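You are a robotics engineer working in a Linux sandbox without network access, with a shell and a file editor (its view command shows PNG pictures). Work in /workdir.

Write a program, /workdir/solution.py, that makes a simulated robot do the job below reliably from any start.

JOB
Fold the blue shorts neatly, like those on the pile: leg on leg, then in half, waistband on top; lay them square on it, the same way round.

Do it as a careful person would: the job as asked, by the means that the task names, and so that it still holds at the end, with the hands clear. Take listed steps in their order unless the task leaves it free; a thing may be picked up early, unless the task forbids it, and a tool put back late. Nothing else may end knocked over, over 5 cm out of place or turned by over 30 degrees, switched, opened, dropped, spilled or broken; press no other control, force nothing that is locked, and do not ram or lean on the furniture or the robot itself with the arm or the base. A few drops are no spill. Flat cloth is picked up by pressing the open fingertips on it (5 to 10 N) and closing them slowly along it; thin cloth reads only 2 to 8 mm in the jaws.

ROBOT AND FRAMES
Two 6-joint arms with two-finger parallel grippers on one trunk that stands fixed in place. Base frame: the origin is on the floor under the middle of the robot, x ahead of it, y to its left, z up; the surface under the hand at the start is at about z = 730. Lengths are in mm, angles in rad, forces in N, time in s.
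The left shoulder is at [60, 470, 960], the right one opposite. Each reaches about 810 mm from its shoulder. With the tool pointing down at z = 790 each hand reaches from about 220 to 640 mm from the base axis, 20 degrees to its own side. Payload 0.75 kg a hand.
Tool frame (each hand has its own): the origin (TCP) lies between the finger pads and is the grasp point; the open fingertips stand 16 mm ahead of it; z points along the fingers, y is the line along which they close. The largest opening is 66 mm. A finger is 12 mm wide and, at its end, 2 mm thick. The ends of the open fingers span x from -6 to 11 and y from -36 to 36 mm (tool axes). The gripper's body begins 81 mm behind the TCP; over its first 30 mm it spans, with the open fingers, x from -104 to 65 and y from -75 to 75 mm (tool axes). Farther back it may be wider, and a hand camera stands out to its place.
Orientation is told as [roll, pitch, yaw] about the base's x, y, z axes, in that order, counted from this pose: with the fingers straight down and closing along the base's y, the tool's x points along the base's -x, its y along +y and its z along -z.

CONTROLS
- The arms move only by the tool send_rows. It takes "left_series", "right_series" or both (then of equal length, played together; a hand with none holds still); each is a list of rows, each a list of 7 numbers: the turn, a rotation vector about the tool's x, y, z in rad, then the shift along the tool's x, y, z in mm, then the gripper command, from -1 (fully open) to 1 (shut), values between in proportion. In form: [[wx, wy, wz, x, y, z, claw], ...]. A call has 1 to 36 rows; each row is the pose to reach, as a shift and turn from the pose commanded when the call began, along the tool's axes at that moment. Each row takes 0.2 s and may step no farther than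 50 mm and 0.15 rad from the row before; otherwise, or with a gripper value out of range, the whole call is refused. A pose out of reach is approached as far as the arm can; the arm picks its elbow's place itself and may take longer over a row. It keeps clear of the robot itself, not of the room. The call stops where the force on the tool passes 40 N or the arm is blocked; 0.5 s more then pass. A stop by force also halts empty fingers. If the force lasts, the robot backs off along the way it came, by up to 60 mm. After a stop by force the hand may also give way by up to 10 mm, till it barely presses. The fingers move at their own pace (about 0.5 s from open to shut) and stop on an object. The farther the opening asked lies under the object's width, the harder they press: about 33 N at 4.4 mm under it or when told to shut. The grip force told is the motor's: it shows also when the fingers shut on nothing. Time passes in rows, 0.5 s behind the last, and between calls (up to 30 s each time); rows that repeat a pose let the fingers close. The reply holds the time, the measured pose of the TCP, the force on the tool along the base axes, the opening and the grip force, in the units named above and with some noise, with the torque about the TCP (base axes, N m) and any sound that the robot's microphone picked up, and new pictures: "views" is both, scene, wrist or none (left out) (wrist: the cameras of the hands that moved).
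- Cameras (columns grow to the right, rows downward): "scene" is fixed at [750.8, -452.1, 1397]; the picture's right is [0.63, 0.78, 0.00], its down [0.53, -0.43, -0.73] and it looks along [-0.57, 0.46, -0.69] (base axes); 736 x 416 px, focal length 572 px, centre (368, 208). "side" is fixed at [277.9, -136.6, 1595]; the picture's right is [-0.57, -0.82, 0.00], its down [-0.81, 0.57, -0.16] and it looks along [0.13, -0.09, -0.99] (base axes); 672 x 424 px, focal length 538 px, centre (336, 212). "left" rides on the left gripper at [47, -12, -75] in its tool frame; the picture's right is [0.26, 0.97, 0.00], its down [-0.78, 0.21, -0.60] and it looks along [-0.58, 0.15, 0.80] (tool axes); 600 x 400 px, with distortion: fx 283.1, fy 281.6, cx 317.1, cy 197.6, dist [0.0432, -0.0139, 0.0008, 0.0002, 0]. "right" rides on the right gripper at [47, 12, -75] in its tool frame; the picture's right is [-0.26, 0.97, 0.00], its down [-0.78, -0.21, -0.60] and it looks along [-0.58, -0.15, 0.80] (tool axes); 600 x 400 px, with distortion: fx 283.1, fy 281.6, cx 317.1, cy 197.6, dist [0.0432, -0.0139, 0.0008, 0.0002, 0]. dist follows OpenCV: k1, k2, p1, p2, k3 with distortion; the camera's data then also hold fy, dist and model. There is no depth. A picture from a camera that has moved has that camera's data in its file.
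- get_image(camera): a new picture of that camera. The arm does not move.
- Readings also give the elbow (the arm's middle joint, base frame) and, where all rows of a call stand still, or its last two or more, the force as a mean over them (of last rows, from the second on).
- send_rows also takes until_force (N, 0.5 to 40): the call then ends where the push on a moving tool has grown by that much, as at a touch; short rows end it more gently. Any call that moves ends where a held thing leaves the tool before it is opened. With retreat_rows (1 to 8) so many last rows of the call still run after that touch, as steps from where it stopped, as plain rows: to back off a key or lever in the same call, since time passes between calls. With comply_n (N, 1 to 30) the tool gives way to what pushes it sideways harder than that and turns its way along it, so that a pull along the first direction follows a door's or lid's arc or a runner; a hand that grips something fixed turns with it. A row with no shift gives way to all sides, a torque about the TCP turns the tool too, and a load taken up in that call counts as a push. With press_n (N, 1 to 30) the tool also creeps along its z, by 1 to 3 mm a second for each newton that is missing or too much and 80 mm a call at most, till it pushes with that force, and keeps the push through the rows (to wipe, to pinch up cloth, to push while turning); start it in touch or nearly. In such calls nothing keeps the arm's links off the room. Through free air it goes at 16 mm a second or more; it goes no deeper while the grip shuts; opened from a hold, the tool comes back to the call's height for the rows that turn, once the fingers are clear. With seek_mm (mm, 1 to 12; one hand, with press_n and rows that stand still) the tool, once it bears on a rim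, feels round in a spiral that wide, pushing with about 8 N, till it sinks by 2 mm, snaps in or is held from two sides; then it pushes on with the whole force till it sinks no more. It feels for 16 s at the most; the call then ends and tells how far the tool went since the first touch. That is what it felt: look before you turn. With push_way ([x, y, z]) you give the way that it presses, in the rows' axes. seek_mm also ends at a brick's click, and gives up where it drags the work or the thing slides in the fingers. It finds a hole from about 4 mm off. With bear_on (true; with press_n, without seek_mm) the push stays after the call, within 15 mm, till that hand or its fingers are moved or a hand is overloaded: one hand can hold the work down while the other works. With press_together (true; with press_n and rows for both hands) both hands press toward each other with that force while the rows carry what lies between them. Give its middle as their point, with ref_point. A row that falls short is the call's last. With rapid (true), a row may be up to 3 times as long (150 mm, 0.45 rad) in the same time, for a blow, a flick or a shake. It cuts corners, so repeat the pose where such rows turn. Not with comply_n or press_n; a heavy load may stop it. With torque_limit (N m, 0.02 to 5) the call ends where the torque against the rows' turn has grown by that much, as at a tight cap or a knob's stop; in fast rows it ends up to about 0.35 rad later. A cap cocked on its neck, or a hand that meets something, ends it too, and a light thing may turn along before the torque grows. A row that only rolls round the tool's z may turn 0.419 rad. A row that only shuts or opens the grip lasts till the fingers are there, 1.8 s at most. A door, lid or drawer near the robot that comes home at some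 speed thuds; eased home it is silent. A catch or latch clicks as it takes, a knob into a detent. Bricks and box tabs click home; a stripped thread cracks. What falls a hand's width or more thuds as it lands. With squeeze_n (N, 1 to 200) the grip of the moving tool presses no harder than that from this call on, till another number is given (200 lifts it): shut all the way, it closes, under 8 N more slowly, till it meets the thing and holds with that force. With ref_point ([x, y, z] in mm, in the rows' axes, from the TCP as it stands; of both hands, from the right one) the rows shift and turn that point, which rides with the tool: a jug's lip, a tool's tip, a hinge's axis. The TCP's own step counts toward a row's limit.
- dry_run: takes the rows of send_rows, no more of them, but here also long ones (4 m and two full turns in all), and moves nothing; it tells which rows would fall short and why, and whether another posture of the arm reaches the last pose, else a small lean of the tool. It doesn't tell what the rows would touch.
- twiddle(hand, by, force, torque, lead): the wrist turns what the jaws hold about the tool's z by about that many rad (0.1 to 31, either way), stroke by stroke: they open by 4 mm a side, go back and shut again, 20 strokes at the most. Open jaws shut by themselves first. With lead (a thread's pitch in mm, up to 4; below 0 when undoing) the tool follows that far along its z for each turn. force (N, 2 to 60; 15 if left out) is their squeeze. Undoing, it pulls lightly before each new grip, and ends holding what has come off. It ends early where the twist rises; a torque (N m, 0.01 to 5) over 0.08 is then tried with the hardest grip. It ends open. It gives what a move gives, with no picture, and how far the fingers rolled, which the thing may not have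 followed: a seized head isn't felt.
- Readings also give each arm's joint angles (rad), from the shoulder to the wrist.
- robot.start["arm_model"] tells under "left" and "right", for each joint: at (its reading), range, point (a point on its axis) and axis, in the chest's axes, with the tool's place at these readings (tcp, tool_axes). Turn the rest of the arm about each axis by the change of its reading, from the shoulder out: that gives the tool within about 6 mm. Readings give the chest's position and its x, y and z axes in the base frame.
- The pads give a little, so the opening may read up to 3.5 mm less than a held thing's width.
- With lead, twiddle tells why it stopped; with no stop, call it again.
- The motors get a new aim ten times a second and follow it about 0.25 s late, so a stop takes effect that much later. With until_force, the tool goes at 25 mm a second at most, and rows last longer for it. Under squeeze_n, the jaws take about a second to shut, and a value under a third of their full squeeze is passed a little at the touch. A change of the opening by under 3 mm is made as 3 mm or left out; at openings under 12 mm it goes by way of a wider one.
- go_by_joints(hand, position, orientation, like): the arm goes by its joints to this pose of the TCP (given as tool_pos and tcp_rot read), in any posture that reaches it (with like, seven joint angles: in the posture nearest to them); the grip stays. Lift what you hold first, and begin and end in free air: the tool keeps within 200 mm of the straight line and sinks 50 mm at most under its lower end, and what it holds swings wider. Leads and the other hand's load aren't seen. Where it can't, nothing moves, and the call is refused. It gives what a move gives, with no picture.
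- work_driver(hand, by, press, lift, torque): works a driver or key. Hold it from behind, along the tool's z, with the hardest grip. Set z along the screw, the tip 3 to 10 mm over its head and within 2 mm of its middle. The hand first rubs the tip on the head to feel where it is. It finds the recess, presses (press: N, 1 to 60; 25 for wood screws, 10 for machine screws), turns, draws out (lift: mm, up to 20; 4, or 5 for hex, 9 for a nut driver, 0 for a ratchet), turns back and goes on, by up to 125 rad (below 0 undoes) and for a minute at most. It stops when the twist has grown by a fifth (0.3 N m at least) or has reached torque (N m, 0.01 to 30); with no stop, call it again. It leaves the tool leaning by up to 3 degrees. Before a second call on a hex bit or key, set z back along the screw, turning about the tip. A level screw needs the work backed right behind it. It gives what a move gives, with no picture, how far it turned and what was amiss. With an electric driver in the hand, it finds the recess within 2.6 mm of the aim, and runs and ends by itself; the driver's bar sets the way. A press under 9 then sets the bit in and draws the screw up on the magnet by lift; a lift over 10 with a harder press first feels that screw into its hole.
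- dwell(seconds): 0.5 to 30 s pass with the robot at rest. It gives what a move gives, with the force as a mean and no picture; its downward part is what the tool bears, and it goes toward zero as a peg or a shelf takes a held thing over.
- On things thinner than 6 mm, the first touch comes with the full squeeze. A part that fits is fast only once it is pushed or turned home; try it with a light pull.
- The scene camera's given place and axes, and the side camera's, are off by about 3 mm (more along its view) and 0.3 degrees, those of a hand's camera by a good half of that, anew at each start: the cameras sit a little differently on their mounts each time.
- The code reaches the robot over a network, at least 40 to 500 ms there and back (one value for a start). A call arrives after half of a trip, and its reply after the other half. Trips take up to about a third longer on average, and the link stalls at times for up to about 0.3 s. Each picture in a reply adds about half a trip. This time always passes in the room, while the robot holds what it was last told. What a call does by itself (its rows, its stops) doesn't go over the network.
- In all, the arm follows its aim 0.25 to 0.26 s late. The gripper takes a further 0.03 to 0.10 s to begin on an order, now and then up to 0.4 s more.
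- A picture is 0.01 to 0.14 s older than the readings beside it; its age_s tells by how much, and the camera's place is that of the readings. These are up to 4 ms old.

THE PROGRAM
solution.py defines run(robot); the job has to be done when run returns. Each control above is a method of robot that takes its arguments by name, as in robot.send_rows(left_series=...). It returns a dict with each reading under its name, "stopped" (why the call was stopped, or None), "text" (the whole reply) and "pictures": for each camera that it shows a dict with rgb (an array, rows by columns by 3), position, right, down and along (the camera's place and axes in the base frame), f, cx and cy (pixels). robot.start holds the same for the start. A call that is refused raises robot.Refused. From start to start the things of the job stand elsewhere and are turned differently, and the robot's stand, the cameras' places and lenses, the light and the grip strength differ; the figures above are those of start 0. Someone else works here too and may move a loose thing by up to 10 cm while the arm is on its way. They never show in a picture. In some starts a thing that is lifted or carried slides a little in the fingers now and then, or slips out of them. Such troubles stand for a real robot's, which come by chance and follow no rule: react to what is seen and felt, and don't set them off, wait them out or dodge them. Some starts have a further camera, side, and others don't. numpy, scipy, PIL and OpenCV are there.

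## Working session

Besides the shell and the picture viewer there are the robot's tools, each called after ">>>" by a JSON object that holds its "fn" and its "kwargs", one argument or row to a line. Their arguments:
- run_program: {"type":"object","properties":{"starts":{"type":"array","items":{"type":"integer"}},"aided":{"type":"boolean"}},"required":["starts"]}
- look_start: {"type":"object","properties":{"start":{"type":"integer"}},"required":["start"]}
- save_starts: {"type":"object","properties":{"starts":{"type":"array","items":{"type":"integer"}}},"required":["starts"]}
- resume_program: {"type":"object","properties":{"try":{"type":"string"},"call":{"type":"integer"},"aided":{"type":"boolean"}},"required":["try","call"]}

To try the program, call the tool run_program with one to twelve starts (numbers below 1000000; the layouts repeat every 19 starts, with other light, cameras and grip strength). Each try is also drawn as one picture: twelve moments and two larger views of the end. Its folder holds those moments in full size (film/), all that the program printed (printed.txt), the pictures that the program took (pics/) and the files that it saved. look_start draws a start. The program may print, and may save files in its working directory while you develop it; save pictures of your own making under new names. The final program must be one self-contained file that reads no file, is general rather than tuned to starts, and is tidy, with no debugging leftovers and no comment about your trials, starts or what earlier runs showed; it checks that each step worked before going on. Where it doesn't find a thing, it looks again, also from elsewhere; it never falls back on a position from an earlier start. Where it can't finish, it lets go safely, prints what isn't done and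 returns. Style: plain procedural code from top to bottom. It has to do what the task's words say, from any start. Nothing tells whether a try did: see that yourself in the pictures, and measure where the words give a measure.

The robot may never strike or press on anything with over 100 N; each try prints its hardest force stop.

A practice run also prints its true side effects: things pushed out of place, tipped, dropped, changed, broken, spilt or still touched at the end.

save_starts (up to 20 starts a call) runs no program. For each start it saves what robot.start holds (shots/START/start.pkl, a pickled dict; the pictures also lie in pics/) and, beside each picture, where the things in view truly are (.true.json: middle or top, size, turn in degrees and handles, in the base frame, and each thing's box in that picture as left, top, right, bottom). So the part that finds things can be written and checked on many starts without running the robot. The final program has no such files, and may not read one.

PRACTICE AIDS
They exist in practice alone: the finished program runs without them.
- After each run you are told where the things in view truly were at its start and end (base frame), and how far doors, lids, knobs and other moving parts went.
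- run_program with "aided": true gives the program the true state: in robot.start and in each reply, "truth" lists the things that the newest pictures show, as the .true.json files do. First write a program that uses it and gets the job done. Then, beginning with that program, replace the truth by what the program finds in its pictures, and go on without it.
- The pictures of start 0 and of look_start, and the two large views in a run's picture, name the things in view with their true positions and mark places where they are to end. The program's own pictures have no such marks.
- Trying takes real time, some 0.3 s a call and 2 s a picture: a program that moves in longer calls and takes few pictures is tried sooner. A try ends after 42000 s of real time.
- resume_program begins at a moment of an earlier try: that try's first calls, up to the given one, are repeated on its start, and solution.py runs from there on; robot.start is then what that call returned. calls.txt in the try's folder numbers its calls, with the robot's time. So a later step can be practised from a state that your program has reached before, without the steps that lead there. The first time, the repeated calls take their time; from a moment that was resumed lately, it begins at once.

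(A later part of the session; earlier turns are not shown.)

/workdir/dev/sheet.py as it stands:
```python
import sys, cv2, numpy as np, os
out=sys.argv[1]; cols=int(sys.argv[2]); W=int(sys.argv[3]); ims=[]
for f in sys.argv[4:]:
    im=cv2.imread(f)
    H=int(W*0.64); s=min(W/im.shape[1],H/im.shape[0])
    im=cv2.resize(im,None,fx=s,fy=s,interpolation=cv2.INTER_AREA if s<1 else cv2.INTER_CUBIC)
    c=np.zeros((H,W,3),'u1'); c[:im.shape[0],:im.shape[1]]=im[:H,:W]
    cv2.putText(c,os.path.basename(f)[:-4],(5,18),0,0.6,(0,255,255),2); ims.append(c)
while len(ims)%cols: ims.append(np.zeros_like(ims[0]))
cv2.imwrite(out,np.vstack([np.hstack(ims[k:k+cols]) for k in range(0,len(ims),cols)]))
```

View /workdir/pics/s.png

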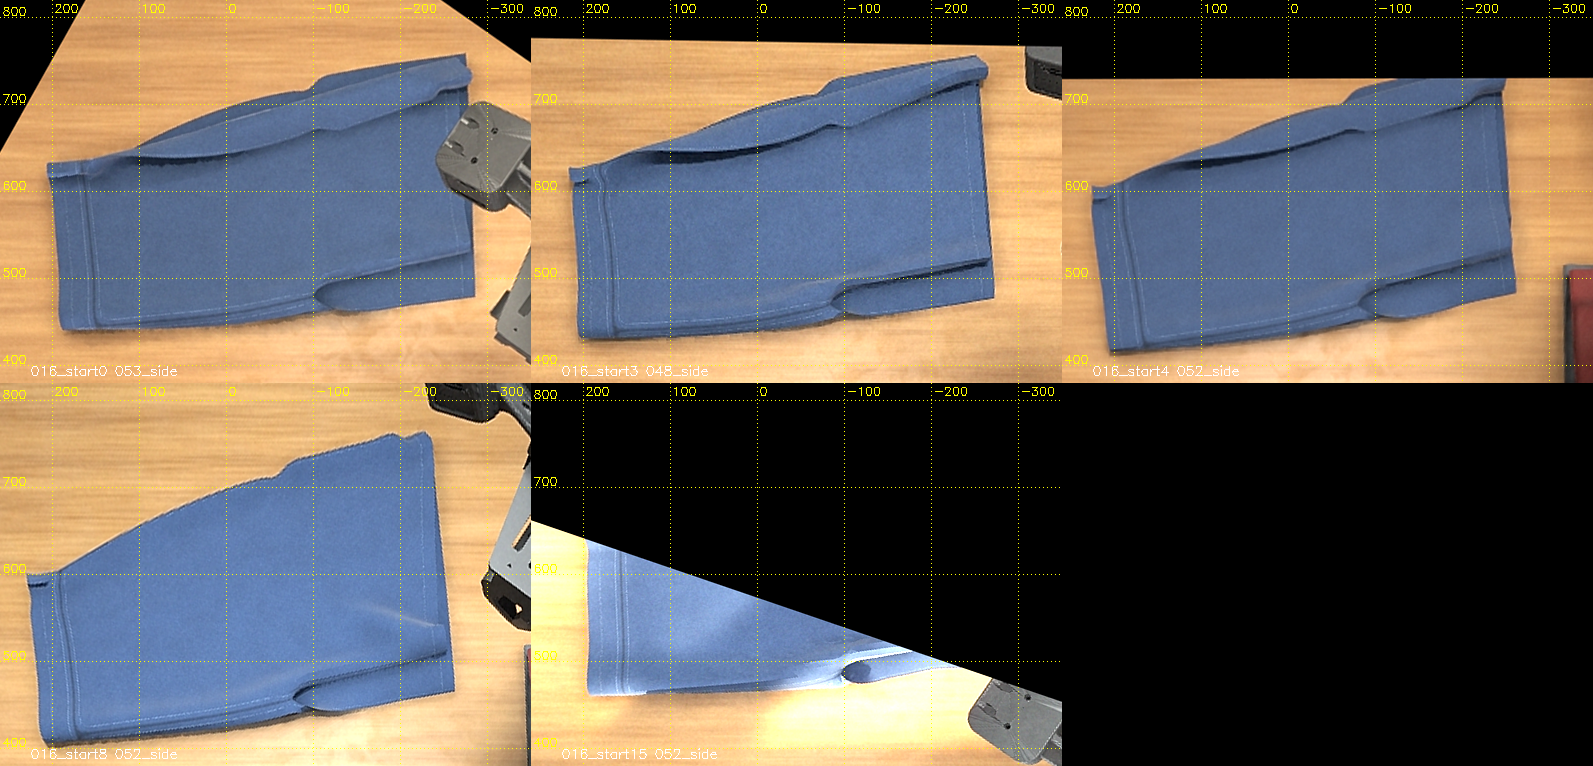

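View /workdir/pics/s2.png

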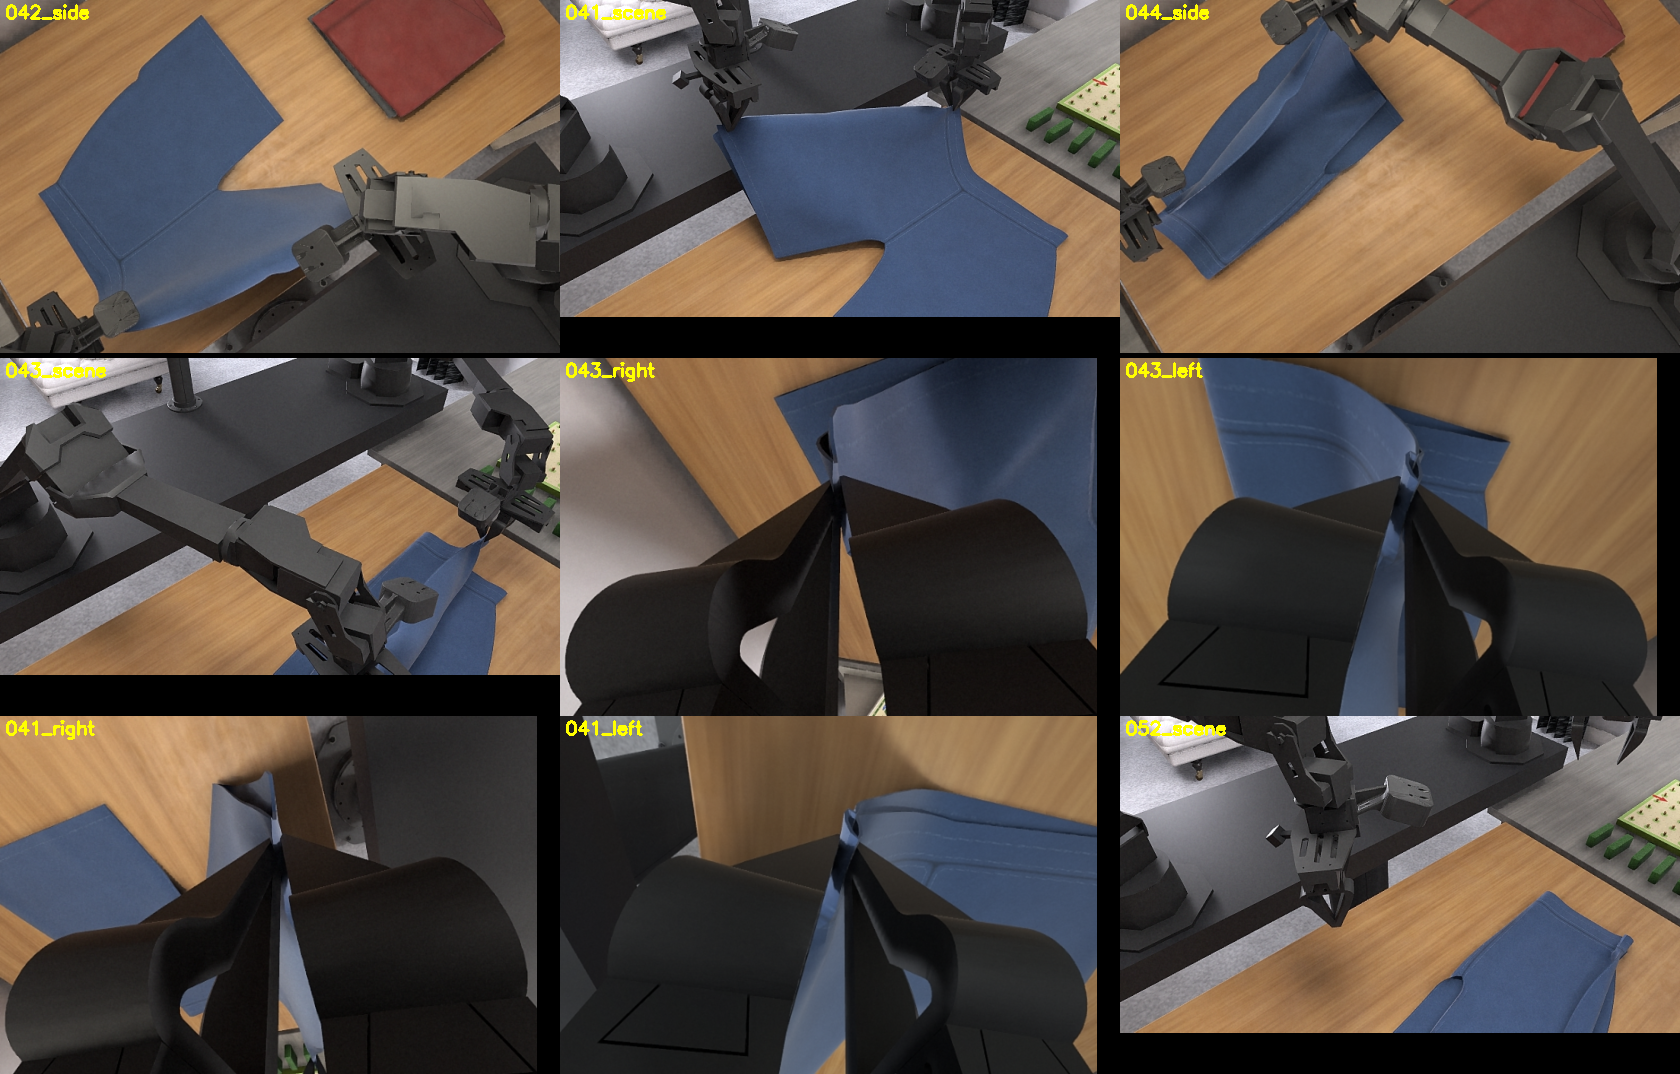

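```bash
cd /workdir; R=runs/016_start; ls ${R}8/pics ${R}15/pics ${R}3/pics | grep -E "^0(3[5-9]|4[0-9]|5[0-2]).*png" | tr '\n' ' '; for k in 3 4 8 15; do grep -E "^\[(2[6-9]|3[0-9]|40)\]" ${R}$k/log.txt | cut -c1-200 | sed -n '3,7p'; echo; done; python dev/sheet.py pics/s2.png 4 440 ${R}8/pics/040_right.png ${R}8/pics/041_scene.png ${R}8/pics/044_side.png ${R}8/pics/043_right.png ${R}15/pics/041_right.png ${R}15/pics/042_scene.png ${R}15/pics/044_scene.png ${R}15/pics/044_right.png ${R}3/pics/037_right.png ${R}3/pics/038_scene.png ${R}3/pics/041_side.png ${R}3/pics/040_right.png ${R}4/pics/039_right.png ${R}4/pics/040_scene.png ${R}4/pics/043_side.png ${R}4/pics/042_right.png
```

```text
040_left.png 040_right.png 041_left.png 041_right.png 042_left.png 042_right.png 042_scene.png 043_side.png 044_left.png 044_right.png 044_scene.png 045_side.png 050_left.png 050_right.png 051_scene.png 052_side.png 036_left.png 036_right.png 037_left.png 037_right.png 038_left.png 038_right.png 038_scene.png 039_side.png 040_left.png 040_right.png 040_scene.png 041_side.png 046_left.png 046_right.png 047_scene.png 048_side.png 039_left.png 039_right.png 040_left.png 040_right.png 041_left.png 041_right.png 041_scene.png 042_side.png 043_left.png 043_right.png 043_scene.png 044_side.png 050_left.png 050_right.png 051_scene.png 052_side.png [28] play t=52.5 real=434 | r [ 282 -262  743] d=[-3 -3 -7] tilt=2 roll=-1.8 Fz=-5.3 w=43.5/0 | l [391 175 749] d=[ 0  1 -1] tilt=3 roll=2.9 Fz=2.5 w=44.1/0
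[29] play t=53.3 real=439 | l [390 175 736] d=[-1  1  0] tilt=3 roll=2.7 Fz=2.4 w=44.1/0 | r [ 288 -257  741] d=[2 2 5] tilt=3 roll=-3.3 Fz=3.1 w=43.5/0
[30] play t=54.5 real=458 | l [392 173 732] d=[ 2 -2 -4] tilt=3 roll=3.2 Fz=9.2 w=43.8/0 | r [ 287 -258  733] d=[ 2  0 -3] tilt=3 roll=-3.1 Fz=3.6 w=43.5/0
[31] play t=56.1 real=487 | l [395 170 732] d=[ 5 -4 -4] tilt=4 roll=3.5 Fz=8.7 w=3.9/30 | r [ 289 -257  733] d=[ 3  2 -3] tilt=3 roll=-3.3 Fz=11.3 w=3.0/29
[32] play t=58.8 real=537 | r [ 243 -257  978] d=[-7  1 -7] tilt=1 roll=1.3 Fz=-4.5 w=2.4/30 | l [318 180 864] d=[ -2  -1 -16] tilt=1 roll=-0.5 Fz=-4.9 w=3.9/30

[28] play t=63.2 real=489 | l [390 177 738] d=[0 0 2] tilt=3 roll=2.7 Fz=2.4 w=44.1/0 | r [ 279 -255  736] d=[1 0 0] tilt=3 roll=-2.5 Fz=2.8 w=43.3/0
[29] play t=64.7 real=518 | l [390 177 732] d=[ 0  0 -4] tilt=3 roll=2.9 Fz=9.5 w=44.1/0 | r [ 279 -255  731] d=[ 1  0 -5] tilt=3 roll=-2.7 Fz=16.5 w=43.3/0
[30] play t=66.8 real=562 | l [393 175 732] d=[ 4 -1 -4] tilt=4 roll=3.8 Fz=10.7 w=3.8/33 | r [ 281 -253  732] d=[ 3  2 -4] tilt=3 roll=-2.9 Fz=10.5 w=2.7/33
[31] play t=70.1 real=669 | r [ 248 -259  979] d=[-2 -2 -6] tilt=2 roll=0.5 Fz=-5.9 w=2.7/32 | l [320 182 865] d=[ -7   1 -15] tilt=2 roll=-1.3 Fz=-4.1 w=3.8/33
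[33] play t=75.2 real=835 | r [ 651 -234  889] d=[-8 -2 -1] tilt=17 roll=-16.3 Fz=-1.7 w=2.7/33 | l [527 195 826] d=[-5  0 -4] tilt=0 roll=0.2 Fz=-0.2 w=3.8/33

[29] play t=56.2 real=469 | r [ 294 -258  744] d=[ 0  0 -6] tilt=2 roll=-2.4 Fz=-1.8 w=44.0/0 | l [390 178 749] d=[-2  1 -1] tilt=2 roll=2.3 Fz=1.4 w=44.0/0
[30] play t=57.0 real=474 | l [390 177 738] d=[-2  0  2] tilt=2 roll=2.5 Fz=2.6 w=44.0/0 | r [ 295 -257  734] d=[ 1  1 -2] tilt=3 roll=-2.5 Fz=2.4 w=44.0/0
[31] play t=58.3 real=499 | l [391 176 732] d=[ 0 -1 -4] tilt=3 roll=2.8 Fz=9.8 w=43.7/0 | r [ 295 -257  732] d=[ 1  1 -4] tilt=3 roll=-2.8 Fz=22.2 w=44.3/1
[32] play t=60.8 real=551 | l [393 173 733] d=[ 2 -4 -3] tilt=3 roll=3.2 Fz=9.1 w=3.8/34 | r [ 295 -255  733] d=[ 2  2 -3] tilt=3 roll=-3.1 Fz=9.5 w=2.4/33
[33] play t=63.6 real=619 | r [ 242 -256  976] d=[-8  4 -9] tilt=2 roll=1.5 Fz=-5.6 w=2.4/32 | l [304 186 867] d=[ -9  -4 -13] tilt=1 roll=-1.0 Fz=-4.3 w=3.8/33

[29] play t=60.4 real=467 | r [ 265 -240  744] d=[-2 -3 -6] tilt=2 roll=-2.0 Fz=-3.9 w=43.6/0 | l [408 186 751] d=[-1  0  1] tilt=3 roll=2.7 Fz=1.4 w=43.8/0
[30] play t=61.3 real=473 | l [406 188 735] d=[-3  2 -1] tilt=2 roll=2.0 Fz=2.4 w=43.8/0 | r [ 269 -235  740] d=[2 2 4] tilt=3 roll=-3.1 Fz=3.0 w=43.6/0
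[31] play t=62.7 real=493 | l [407 186 729] d=[-2  0 -7] tilt=2 roll=2.3 Fz=7.0 w=43.6/0 | r [ 269 -236  731] d=[ 1  1 -5] tilt=3 roll=-2.9 Fz=4.0 w=43.6/0
[32] play t=64.7 real=528 | l [409 184 729] d=[ 0 -2 -7] tilt=3 roll=2.6 Fz=7.6 w=2.8/33 | r [ 270 -235  730] d=[ 2  2 -6] tilt=3 roll=-3.1 Fz=16.9 w=2.0/33
[33] play t=67.7 real=575 | r [ 246 -245  974] d=[ -4   2 -11] tilt=1 roll=0.8 Fz=-5.6 w=2.0/33 | l [357 185 865] d=[ -2   1 -15] tilt=2 roll=-0.9 Fz=-5.0 w=2.8/32
```

View /workdir/pics/s2.png

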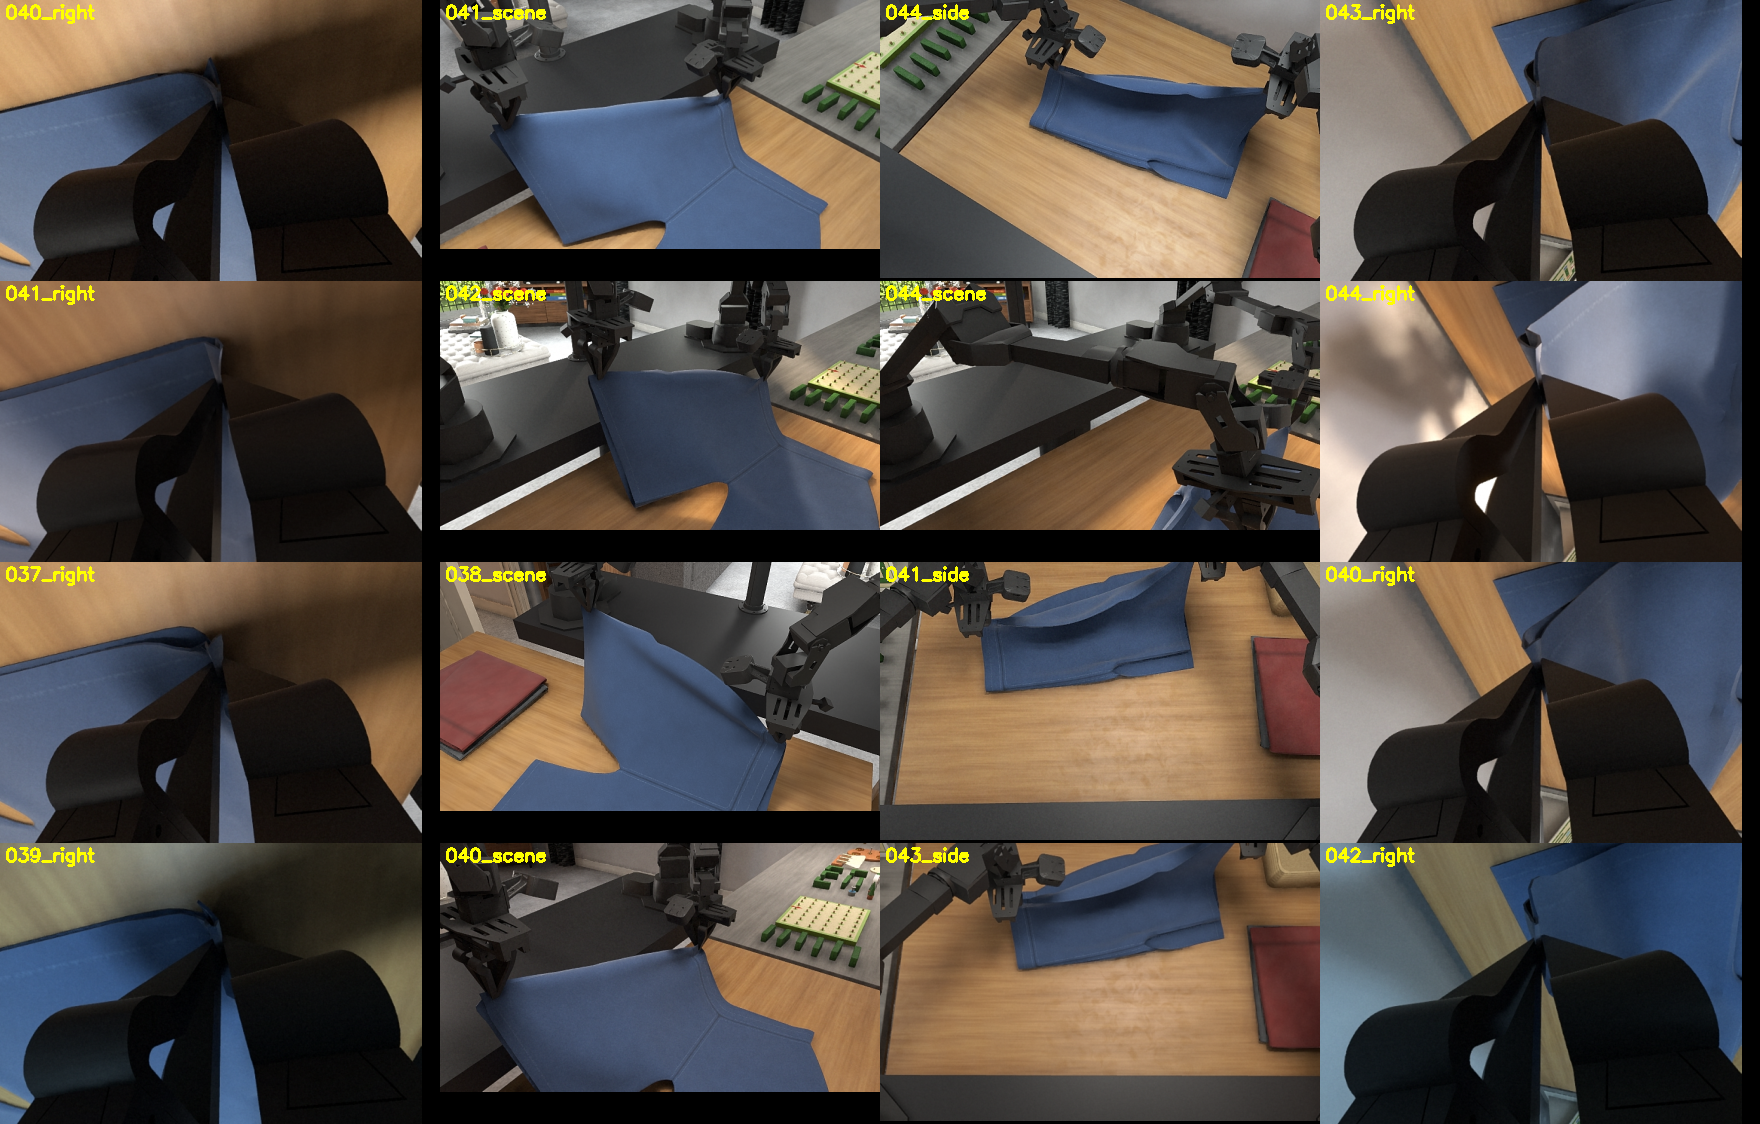

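```bash
cd /workdir; ls runs | cut -c1-3 | uniq -c | tr '\n' ';'; echo; cat dev/e2.py dev/e3.py | cut -c1-220; grep -n "def pinch" -A14 dev/lib0.py dev/lib1.py | cut -c1-200
```

```text
      1 002;      1 003;      3 004;      4 005;      4 006;      4 007;      4 009;      6 010;      1 011;      6 012;     12 013;      6 014;      6 015;      6 016;      4 017;
def run(robot):
    init(robot)
    T = truth(robot); xw, yc = T["neck"][:2]
    print(T)
    if yc > 70:      # A: one grip at the hip
        h = "left"; x = xw - 235; g = np.array([x, yc + 262, 735.0])
        goto(robot, "above", left=[tip(g + [0, 0, 120], down(0)), tip(g + [0, 0, 0], down(0))], right=[PARK["right"]])
        pinch(robot, h)
        pts = [np.array([x, yc + 275 * np.cos(a), 735 + 235 * np.sin(a)]) for a in np.linspace(0, np.pi, 13)[1:]]
        pts[-1][2] += 20
        W = [tip(p, lean(h, p, m=5)) for p in pts]
        goto(robot, "arc1", views="both", step=35, left=W[:3]); side(robot, "a1")
        goto(robot, "arc2", views="both", step=35, left=W[3:6]); side(robot, "a2")
        goto(robot, "arc3", views="both", step=35, left=W[6:9]); side(robot, "a3")
        goto(robot, "arc4", views="both", step=35, left=W[9:]); side(robot, "a4")
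        release(robot, [h])
        goto(robot, "away", views="both", left=[(S["cmd"][h][0] + [-30, 60, 120],), PARK[h]]); side(robot, "end")
    elif yc < -50:    # edge grips
        R = scoop(robot, "left", (xw - 400, yc + 308), -np.pi / 2)
        goto(robot, "lift", views="both", step=30, left=[(S["cmd"]["left"][0] + [0, -40, 100],)]); side(robot, "l")
        R = scoop(robot, "right", (xw - 120, yc - 239), np.pi / 2 - 0.45, tilt=0.7)
        goto(robot, "lift", views="both", step=30, right=[(S["cmd"]["right"][0] + [0, 40, 100],)]); side(robot, "l")
    elif yc > 20:    # B: lift by the centre seam
        gr = np.array([xw - 275, yc, 735.0]); Rr = lean("right", gr, 0, 0.0, 8)
        Rr = lean("right", gr, 0.3, 0.3, 8)
        goto(robot, "above", right=[tip(gr + [0, -40, 150], Rr), tip(gr, Rr)], left=[PARK["left"]])
        pinch(robot, "right", 10)
        gr = gr + [-100, 0, 0]
        goto(robot, "pull", step=25, views="both", right=[tip(gr + [80, 0, 12], Rr), tip(gr + [0, 0, 12], Rr)]); side(robot, "p")
        n = truth(robot)["neck"]
        gl = np.array([n[0] - 14, n[1], 735.0]); Rl = lean("left", gl, -0.3, -0.3, 8)
        goto(robot, "above", left=[tip(gl + [0, 40, 150], Rl), tip(gl, Rl)])
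        pinch(robot, "left", 10)
        def both(dy, dz):
            return tip(gl + [20, dy, dz], down(-0.1, 0.75, -0.7)), tip(gr + [20, dy, dz], down(0.1, 0.75, 1.2))
        for tag, ws in (("up1", [(-10, 150)]), ("up2", [(-50, 320)]), ("lay1", [(0, 260), (50, 160)]), ("lay2", [(110, 80), (150, 15)])):
            W = [both(*w) for w in ws]
            goto(robot, tag, views="both", step=30, left=[w[0] for w in W], right=[w[1] for w in W]); side(robot, tag)
        release(robot, ["left", "right"])
        goto(robot, "away", views="both", left=[(S["cmd"]["left"][0] + [0, 60, 120],), PARK["left"]], right=[(S["cmd"]["right"][0] + [0, -60, 120],), PARK["right"]]); side(robot, "end")
    else:            # S: both hips together
        x = xw - 235
        gl = np.array([x, yc + 262, 735.0]); gr = np.array([x, yc - 262, 735.0])
        goto(robot, "above", left=[tip(gl + [0, 0, 120], down(0)), tip(gl, down(0))], right=[tip(gr + [0, 0, 120], down(0)), tip(gr, down(0))])
        pinch(robot, "left"); pinch(robot, "right")
        def both(y, half, z, t):
            return tip([x, y + half, z], down(0, t, -1.57)), tip([x, y - half, z], down(0, t, 1.57))
        for tag, ws in (("up1", [(yc, 200, 880, 0.3)]), ("up2", [(yc, 100, 970, 0.6), (yc, 20, 1010, 0.85)]), ("left", [(130, 20, 1050, 0.85)]), ("lay1", [(60, 20, 980, 0.85), (-40, 20, 900, 0.85)]), ("lay2", [(-110, 20,
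            W = [both(*w) for w in ws]
            goto(robot, tag, views="both", step=30, left=[w[0] for w in W], right=[w[1] for w in W]); side(robot, tag)
        release(robot, ["left", "right"])
        goto(robot, "away", views="both", left=[(S["cmd"]["left"][0] + [0, 60, 120],), PARK["left"]], right=[(S["cmd"]["right"][0] + [0, -60, 120],), PARK["right"]]); side(robot, "end")
def run(robot):
    init(robot); k = which(robot)
    pose = open_pose(robot); xt = 210 if pose[0][0] > 230 else 160; yl = pose[0][1] + 440
    if k in (0, 4):   # plan L
        to = (np.array([xt + 238.0, -134 + (yl - 330) * 0.53]), np.radians(45))
        at = {L: (370, 225), Rr: (50, -150)}; yaws = {L: -0.45, Rr: 0.0}
        pinch(robot, {L: (G(pose, *at[L]), yaws[L], 50, (0, 0)), Rr: (G(pose, *at[Rr]), yaws[Rr], 50, (0, 0))}, 8)
        slide(robot, pose, to, at, yaws, bulge=(30, 30))
        release(robot, [L, Rr]); park(robot)
        c = np.array(truth(robot)["own_corners"])[:, :2]; pose = open_pose(robot); u = dirv(pose[1]); n = dirv(pose[1] + np.pi / 2)
        H = c[0] + 24 * u - 18 * n; W = c[3] - 22 * u - 16 * n
        pinch(robot, {L: (W, pose[1] - 0.3, 50, -20 * n), Rr: (H, pose[1], 50, -20 * n)}, 7)
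        f = (np.array([xt + 70.0, -90 + (yl - 330) * 0.8]), np.radians(60)); a = f[1]
        H = read(Rr)[0]; W = read(L)[0]
        carry(robot, "up", {L: [(W + [0, 0, 30], pose[1] - 0.3), (v3(G(f, 458, 150), 800), a - 0.5), (v3(G(f, 458, 85), 870), a - 0.5)],
                            Rr: [(H + [5, 0, 50], pose[1]), (H + [5, 0, 190], a), (v3(G(f, 24, 45), 1010), a)]}, step=25, hold=2); snap(robot)
        c = np.array(truth(robot)["own_corners"])[:, :2]; d = c[2] - c[1]; a = np.arctan2(d[1], d[0]) - np.arctan2(119, 480)
        f = (c[1] + 317 * dirv(a + np.pi / 2), a); P("fold pose", f)
        def st(s, z): return {L: (v3(G(f, 458, -172 * s), 735 + 165 * (1 - s) + z), a - 0.6), Rr: (v3(G(f, 24, -292 * s), 735 + 285 * (1 - s) + z), a)}
        for tag, ss in (("over", [(0, 0), (0.4, 20)]), ("land", [(0.8, 25), (1, 18)])):
            carry(robot, tag, {h: [st(*s)[h] for s in ss] for h in (L, Rr)}, step=25, hold=2); snap(robot)
        release(robot, [L, Rr], 40); park(robot)
    else:   # plan C
        to = (np.array([xt + 90.0, pose[0][1] + 20]), np.radians(38))
        at = {L: (370, 225), Rr: (35, -58)}; yaws = {L: -0.45, Rr: 0.0}
        pinch(robot, {L: (G(pose, *at[L]), yaws[L], 50, (0, 0)), Rr: (G(pose, *at[Rr]), yaws[Rr], 40, (0, 0))}, 8)
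        slide(robot, pose, to, at, yaws, bulge=(0, 0))
        a = to[1]
        carry(robot, "join", {Rr: [(v3(G(to, 35, -58 + 55), 748), a)]}, step=15, hold=1)
        release(robot, [L, Rr]); park(robot)
        T = truth(robot); c = np.array(T["own_corners"])[:, :2]; d = c[3] - c[2]; a = np.arctan2(d[1], d[0]) - np.pi / 2; u = dirv(a); n = dirv(a + np.pi / 2)
        W = np.array(T["neck"][:2]) - 22 * u; H = (c[0] + c[1]) / 2 + 25 * u
        pinch(robot, {L: (W, a, 50, (0, 0)), Rr: (H, a, 66, (0, 0))}, 10)
        W = read(L)[0]; H = read(Rr)[0]; D = np.linalg.norm(W - H) - 3
        def st(m, b, zw, zh):
            e = np.sqrt(D ** 2 - (zw - zh) ** 2) / 2 * dirv(b)
            return {L: (v3(m + e, 735 + zw), b - 0.3), Rr: (v3(m - e, 735 + zh), b)}
        m = (W + H)[:2] / 2; b = np.radians(75); nb = dirv(b + np.pi / 2); m1 = np.array([610.0, 0])
        for tag, ss in (("up", [(m, a, 100, 130), (m + [30, 0], a + 0.2, 250, 330), (m1, b, 250, 330)]), ("touch", [(m1 + 20 * nb, b, 200, 285), (m1 + 90 * nb, b, 170, 240)]), ("lay", [(m1 + 220 * nb, b, 85, 115), (m1 + 
            carry(robot, tag, {h: [st(*s)[h] for s in ss] for h in (L, Rr)}, step=30, hold=2); snap(robot)
        release(robot, [L, Rr], 40); park(robot)
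dev/lib0.py:100:def pinch(robot, h, force=6, n=6):
dev/lib0.py-101-    a = cur(h); way = list(map(float, a[1].T @ [0, 0, -1]))
dev/lib0.py-102-    play(robot, {h: [a] * 4}, "press", press_n=force, push_way=way)
dev/lib0.py-103-    S["cmd"][h] = (np.array([*a[0][:2], read(h)[0][2]]), a[1])
dev/lib0.py-104-    a = cur(h)
dev/lib0.py-105-    rows = [(p + [0.3 * (i % 2) - 0.15, 0, 0], R, g) for i, (p, R, g) in enumerate(seg(a, (a[0], a[1], 1.0), n) + [(a[0], a[1], 1.0)] * 2)]
dev/lib0.py-106-    play(robot, {h: rows}, "close", press_n=force, push_way=way, views="both")
dev/lib0.py-107-def release(robot, hs, views=None):
dev/lib0.py-108-    play(robot, {h: [(*S["cmd"][h], -0.2)] for h in hs}, "open", views=views)
dev/lib0.py-109-PARK = {"left": ([250, 480, 1050], down(0)), "right": ([250, -480, 1050], down(0))}
dev/lib0.py-110-
dev/lib0.py-111-def scoop(robot, h, edge, a, tilt=0.9, push=30, g0=-0.3, flip=False):
dev/lib0.py-112-    """edge: point on the edge; a: compass direction into the cloth"""
dev/lib0.py-113-    d = np.array([np.cos(a), np.sin(a), 0.0]); e = np.array([edge[0], edge[1], 730.0])
dev/lib0.py-114-    yaw = (a + np.pi / 2 + np.pi / 2) % np.pi - np.pi / 2
--
dev/lib1.py:104:def pinch(robot, grips, force=7, views="both"):
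dev/lib1.py-105-    """grips: hand -> (xy, yaw, opening, shift xy)"""
dev/lib1.py-106-    W = {}
dev/lib1.py-107-    for h, (p, yaw, op, sh) in grips.items():
dev/lib1.py-108-        R = lean(h, v3(p, 730), yaw, True); g = 1 - op / 33
dev/lib1.py-109-        W[h] = [(v3(p, 800) - 40 * np.array([*R[:2, 2], 0]), R, g), (v3(p, 748), R, g)]
dev/lib1.py-110-    goto(robot, "above", hold=1, **W)
dev/lib1.py-111-    goto(robot, "trim", hold=1, **{h: [(S["cmd"][h][0] + np.array([1, 1, 0]) * 0.9 * (v3(grips[h][0], 0) - read(h)[0]) + [0, 0, 738 - read(h)[0][2]],)] for h in grips})
dev/lib1.py-112-    for h, (p, yaw, op, sh) in grips.items():
dev/lib1.py-113-        a = cur(h); way = list(map(float, a[1].T @ [0, 0, -1]))
dev/lib1.py-114-        play(robot, {h: [a] * 4}, "press", press_n=force, push_way=way, views="wrist")
dev/lib1.py-115-        S["cmd"][h] = (v3(a[0], read(h)[0][2]), a[1])
dev/lib1.py-116-        a = cur(h); b = (a[0] + v3(sh, 0), a[1], 1.0)
dev/lib1.py-117-        rows = seg(a, b, 4) + [b] if np.linalg.norm(sh) > 8 else [b]
dev/lib1.py-118-        play(robot, {h: rows}, "close", press_n=force, push_way=way, views=views)
```

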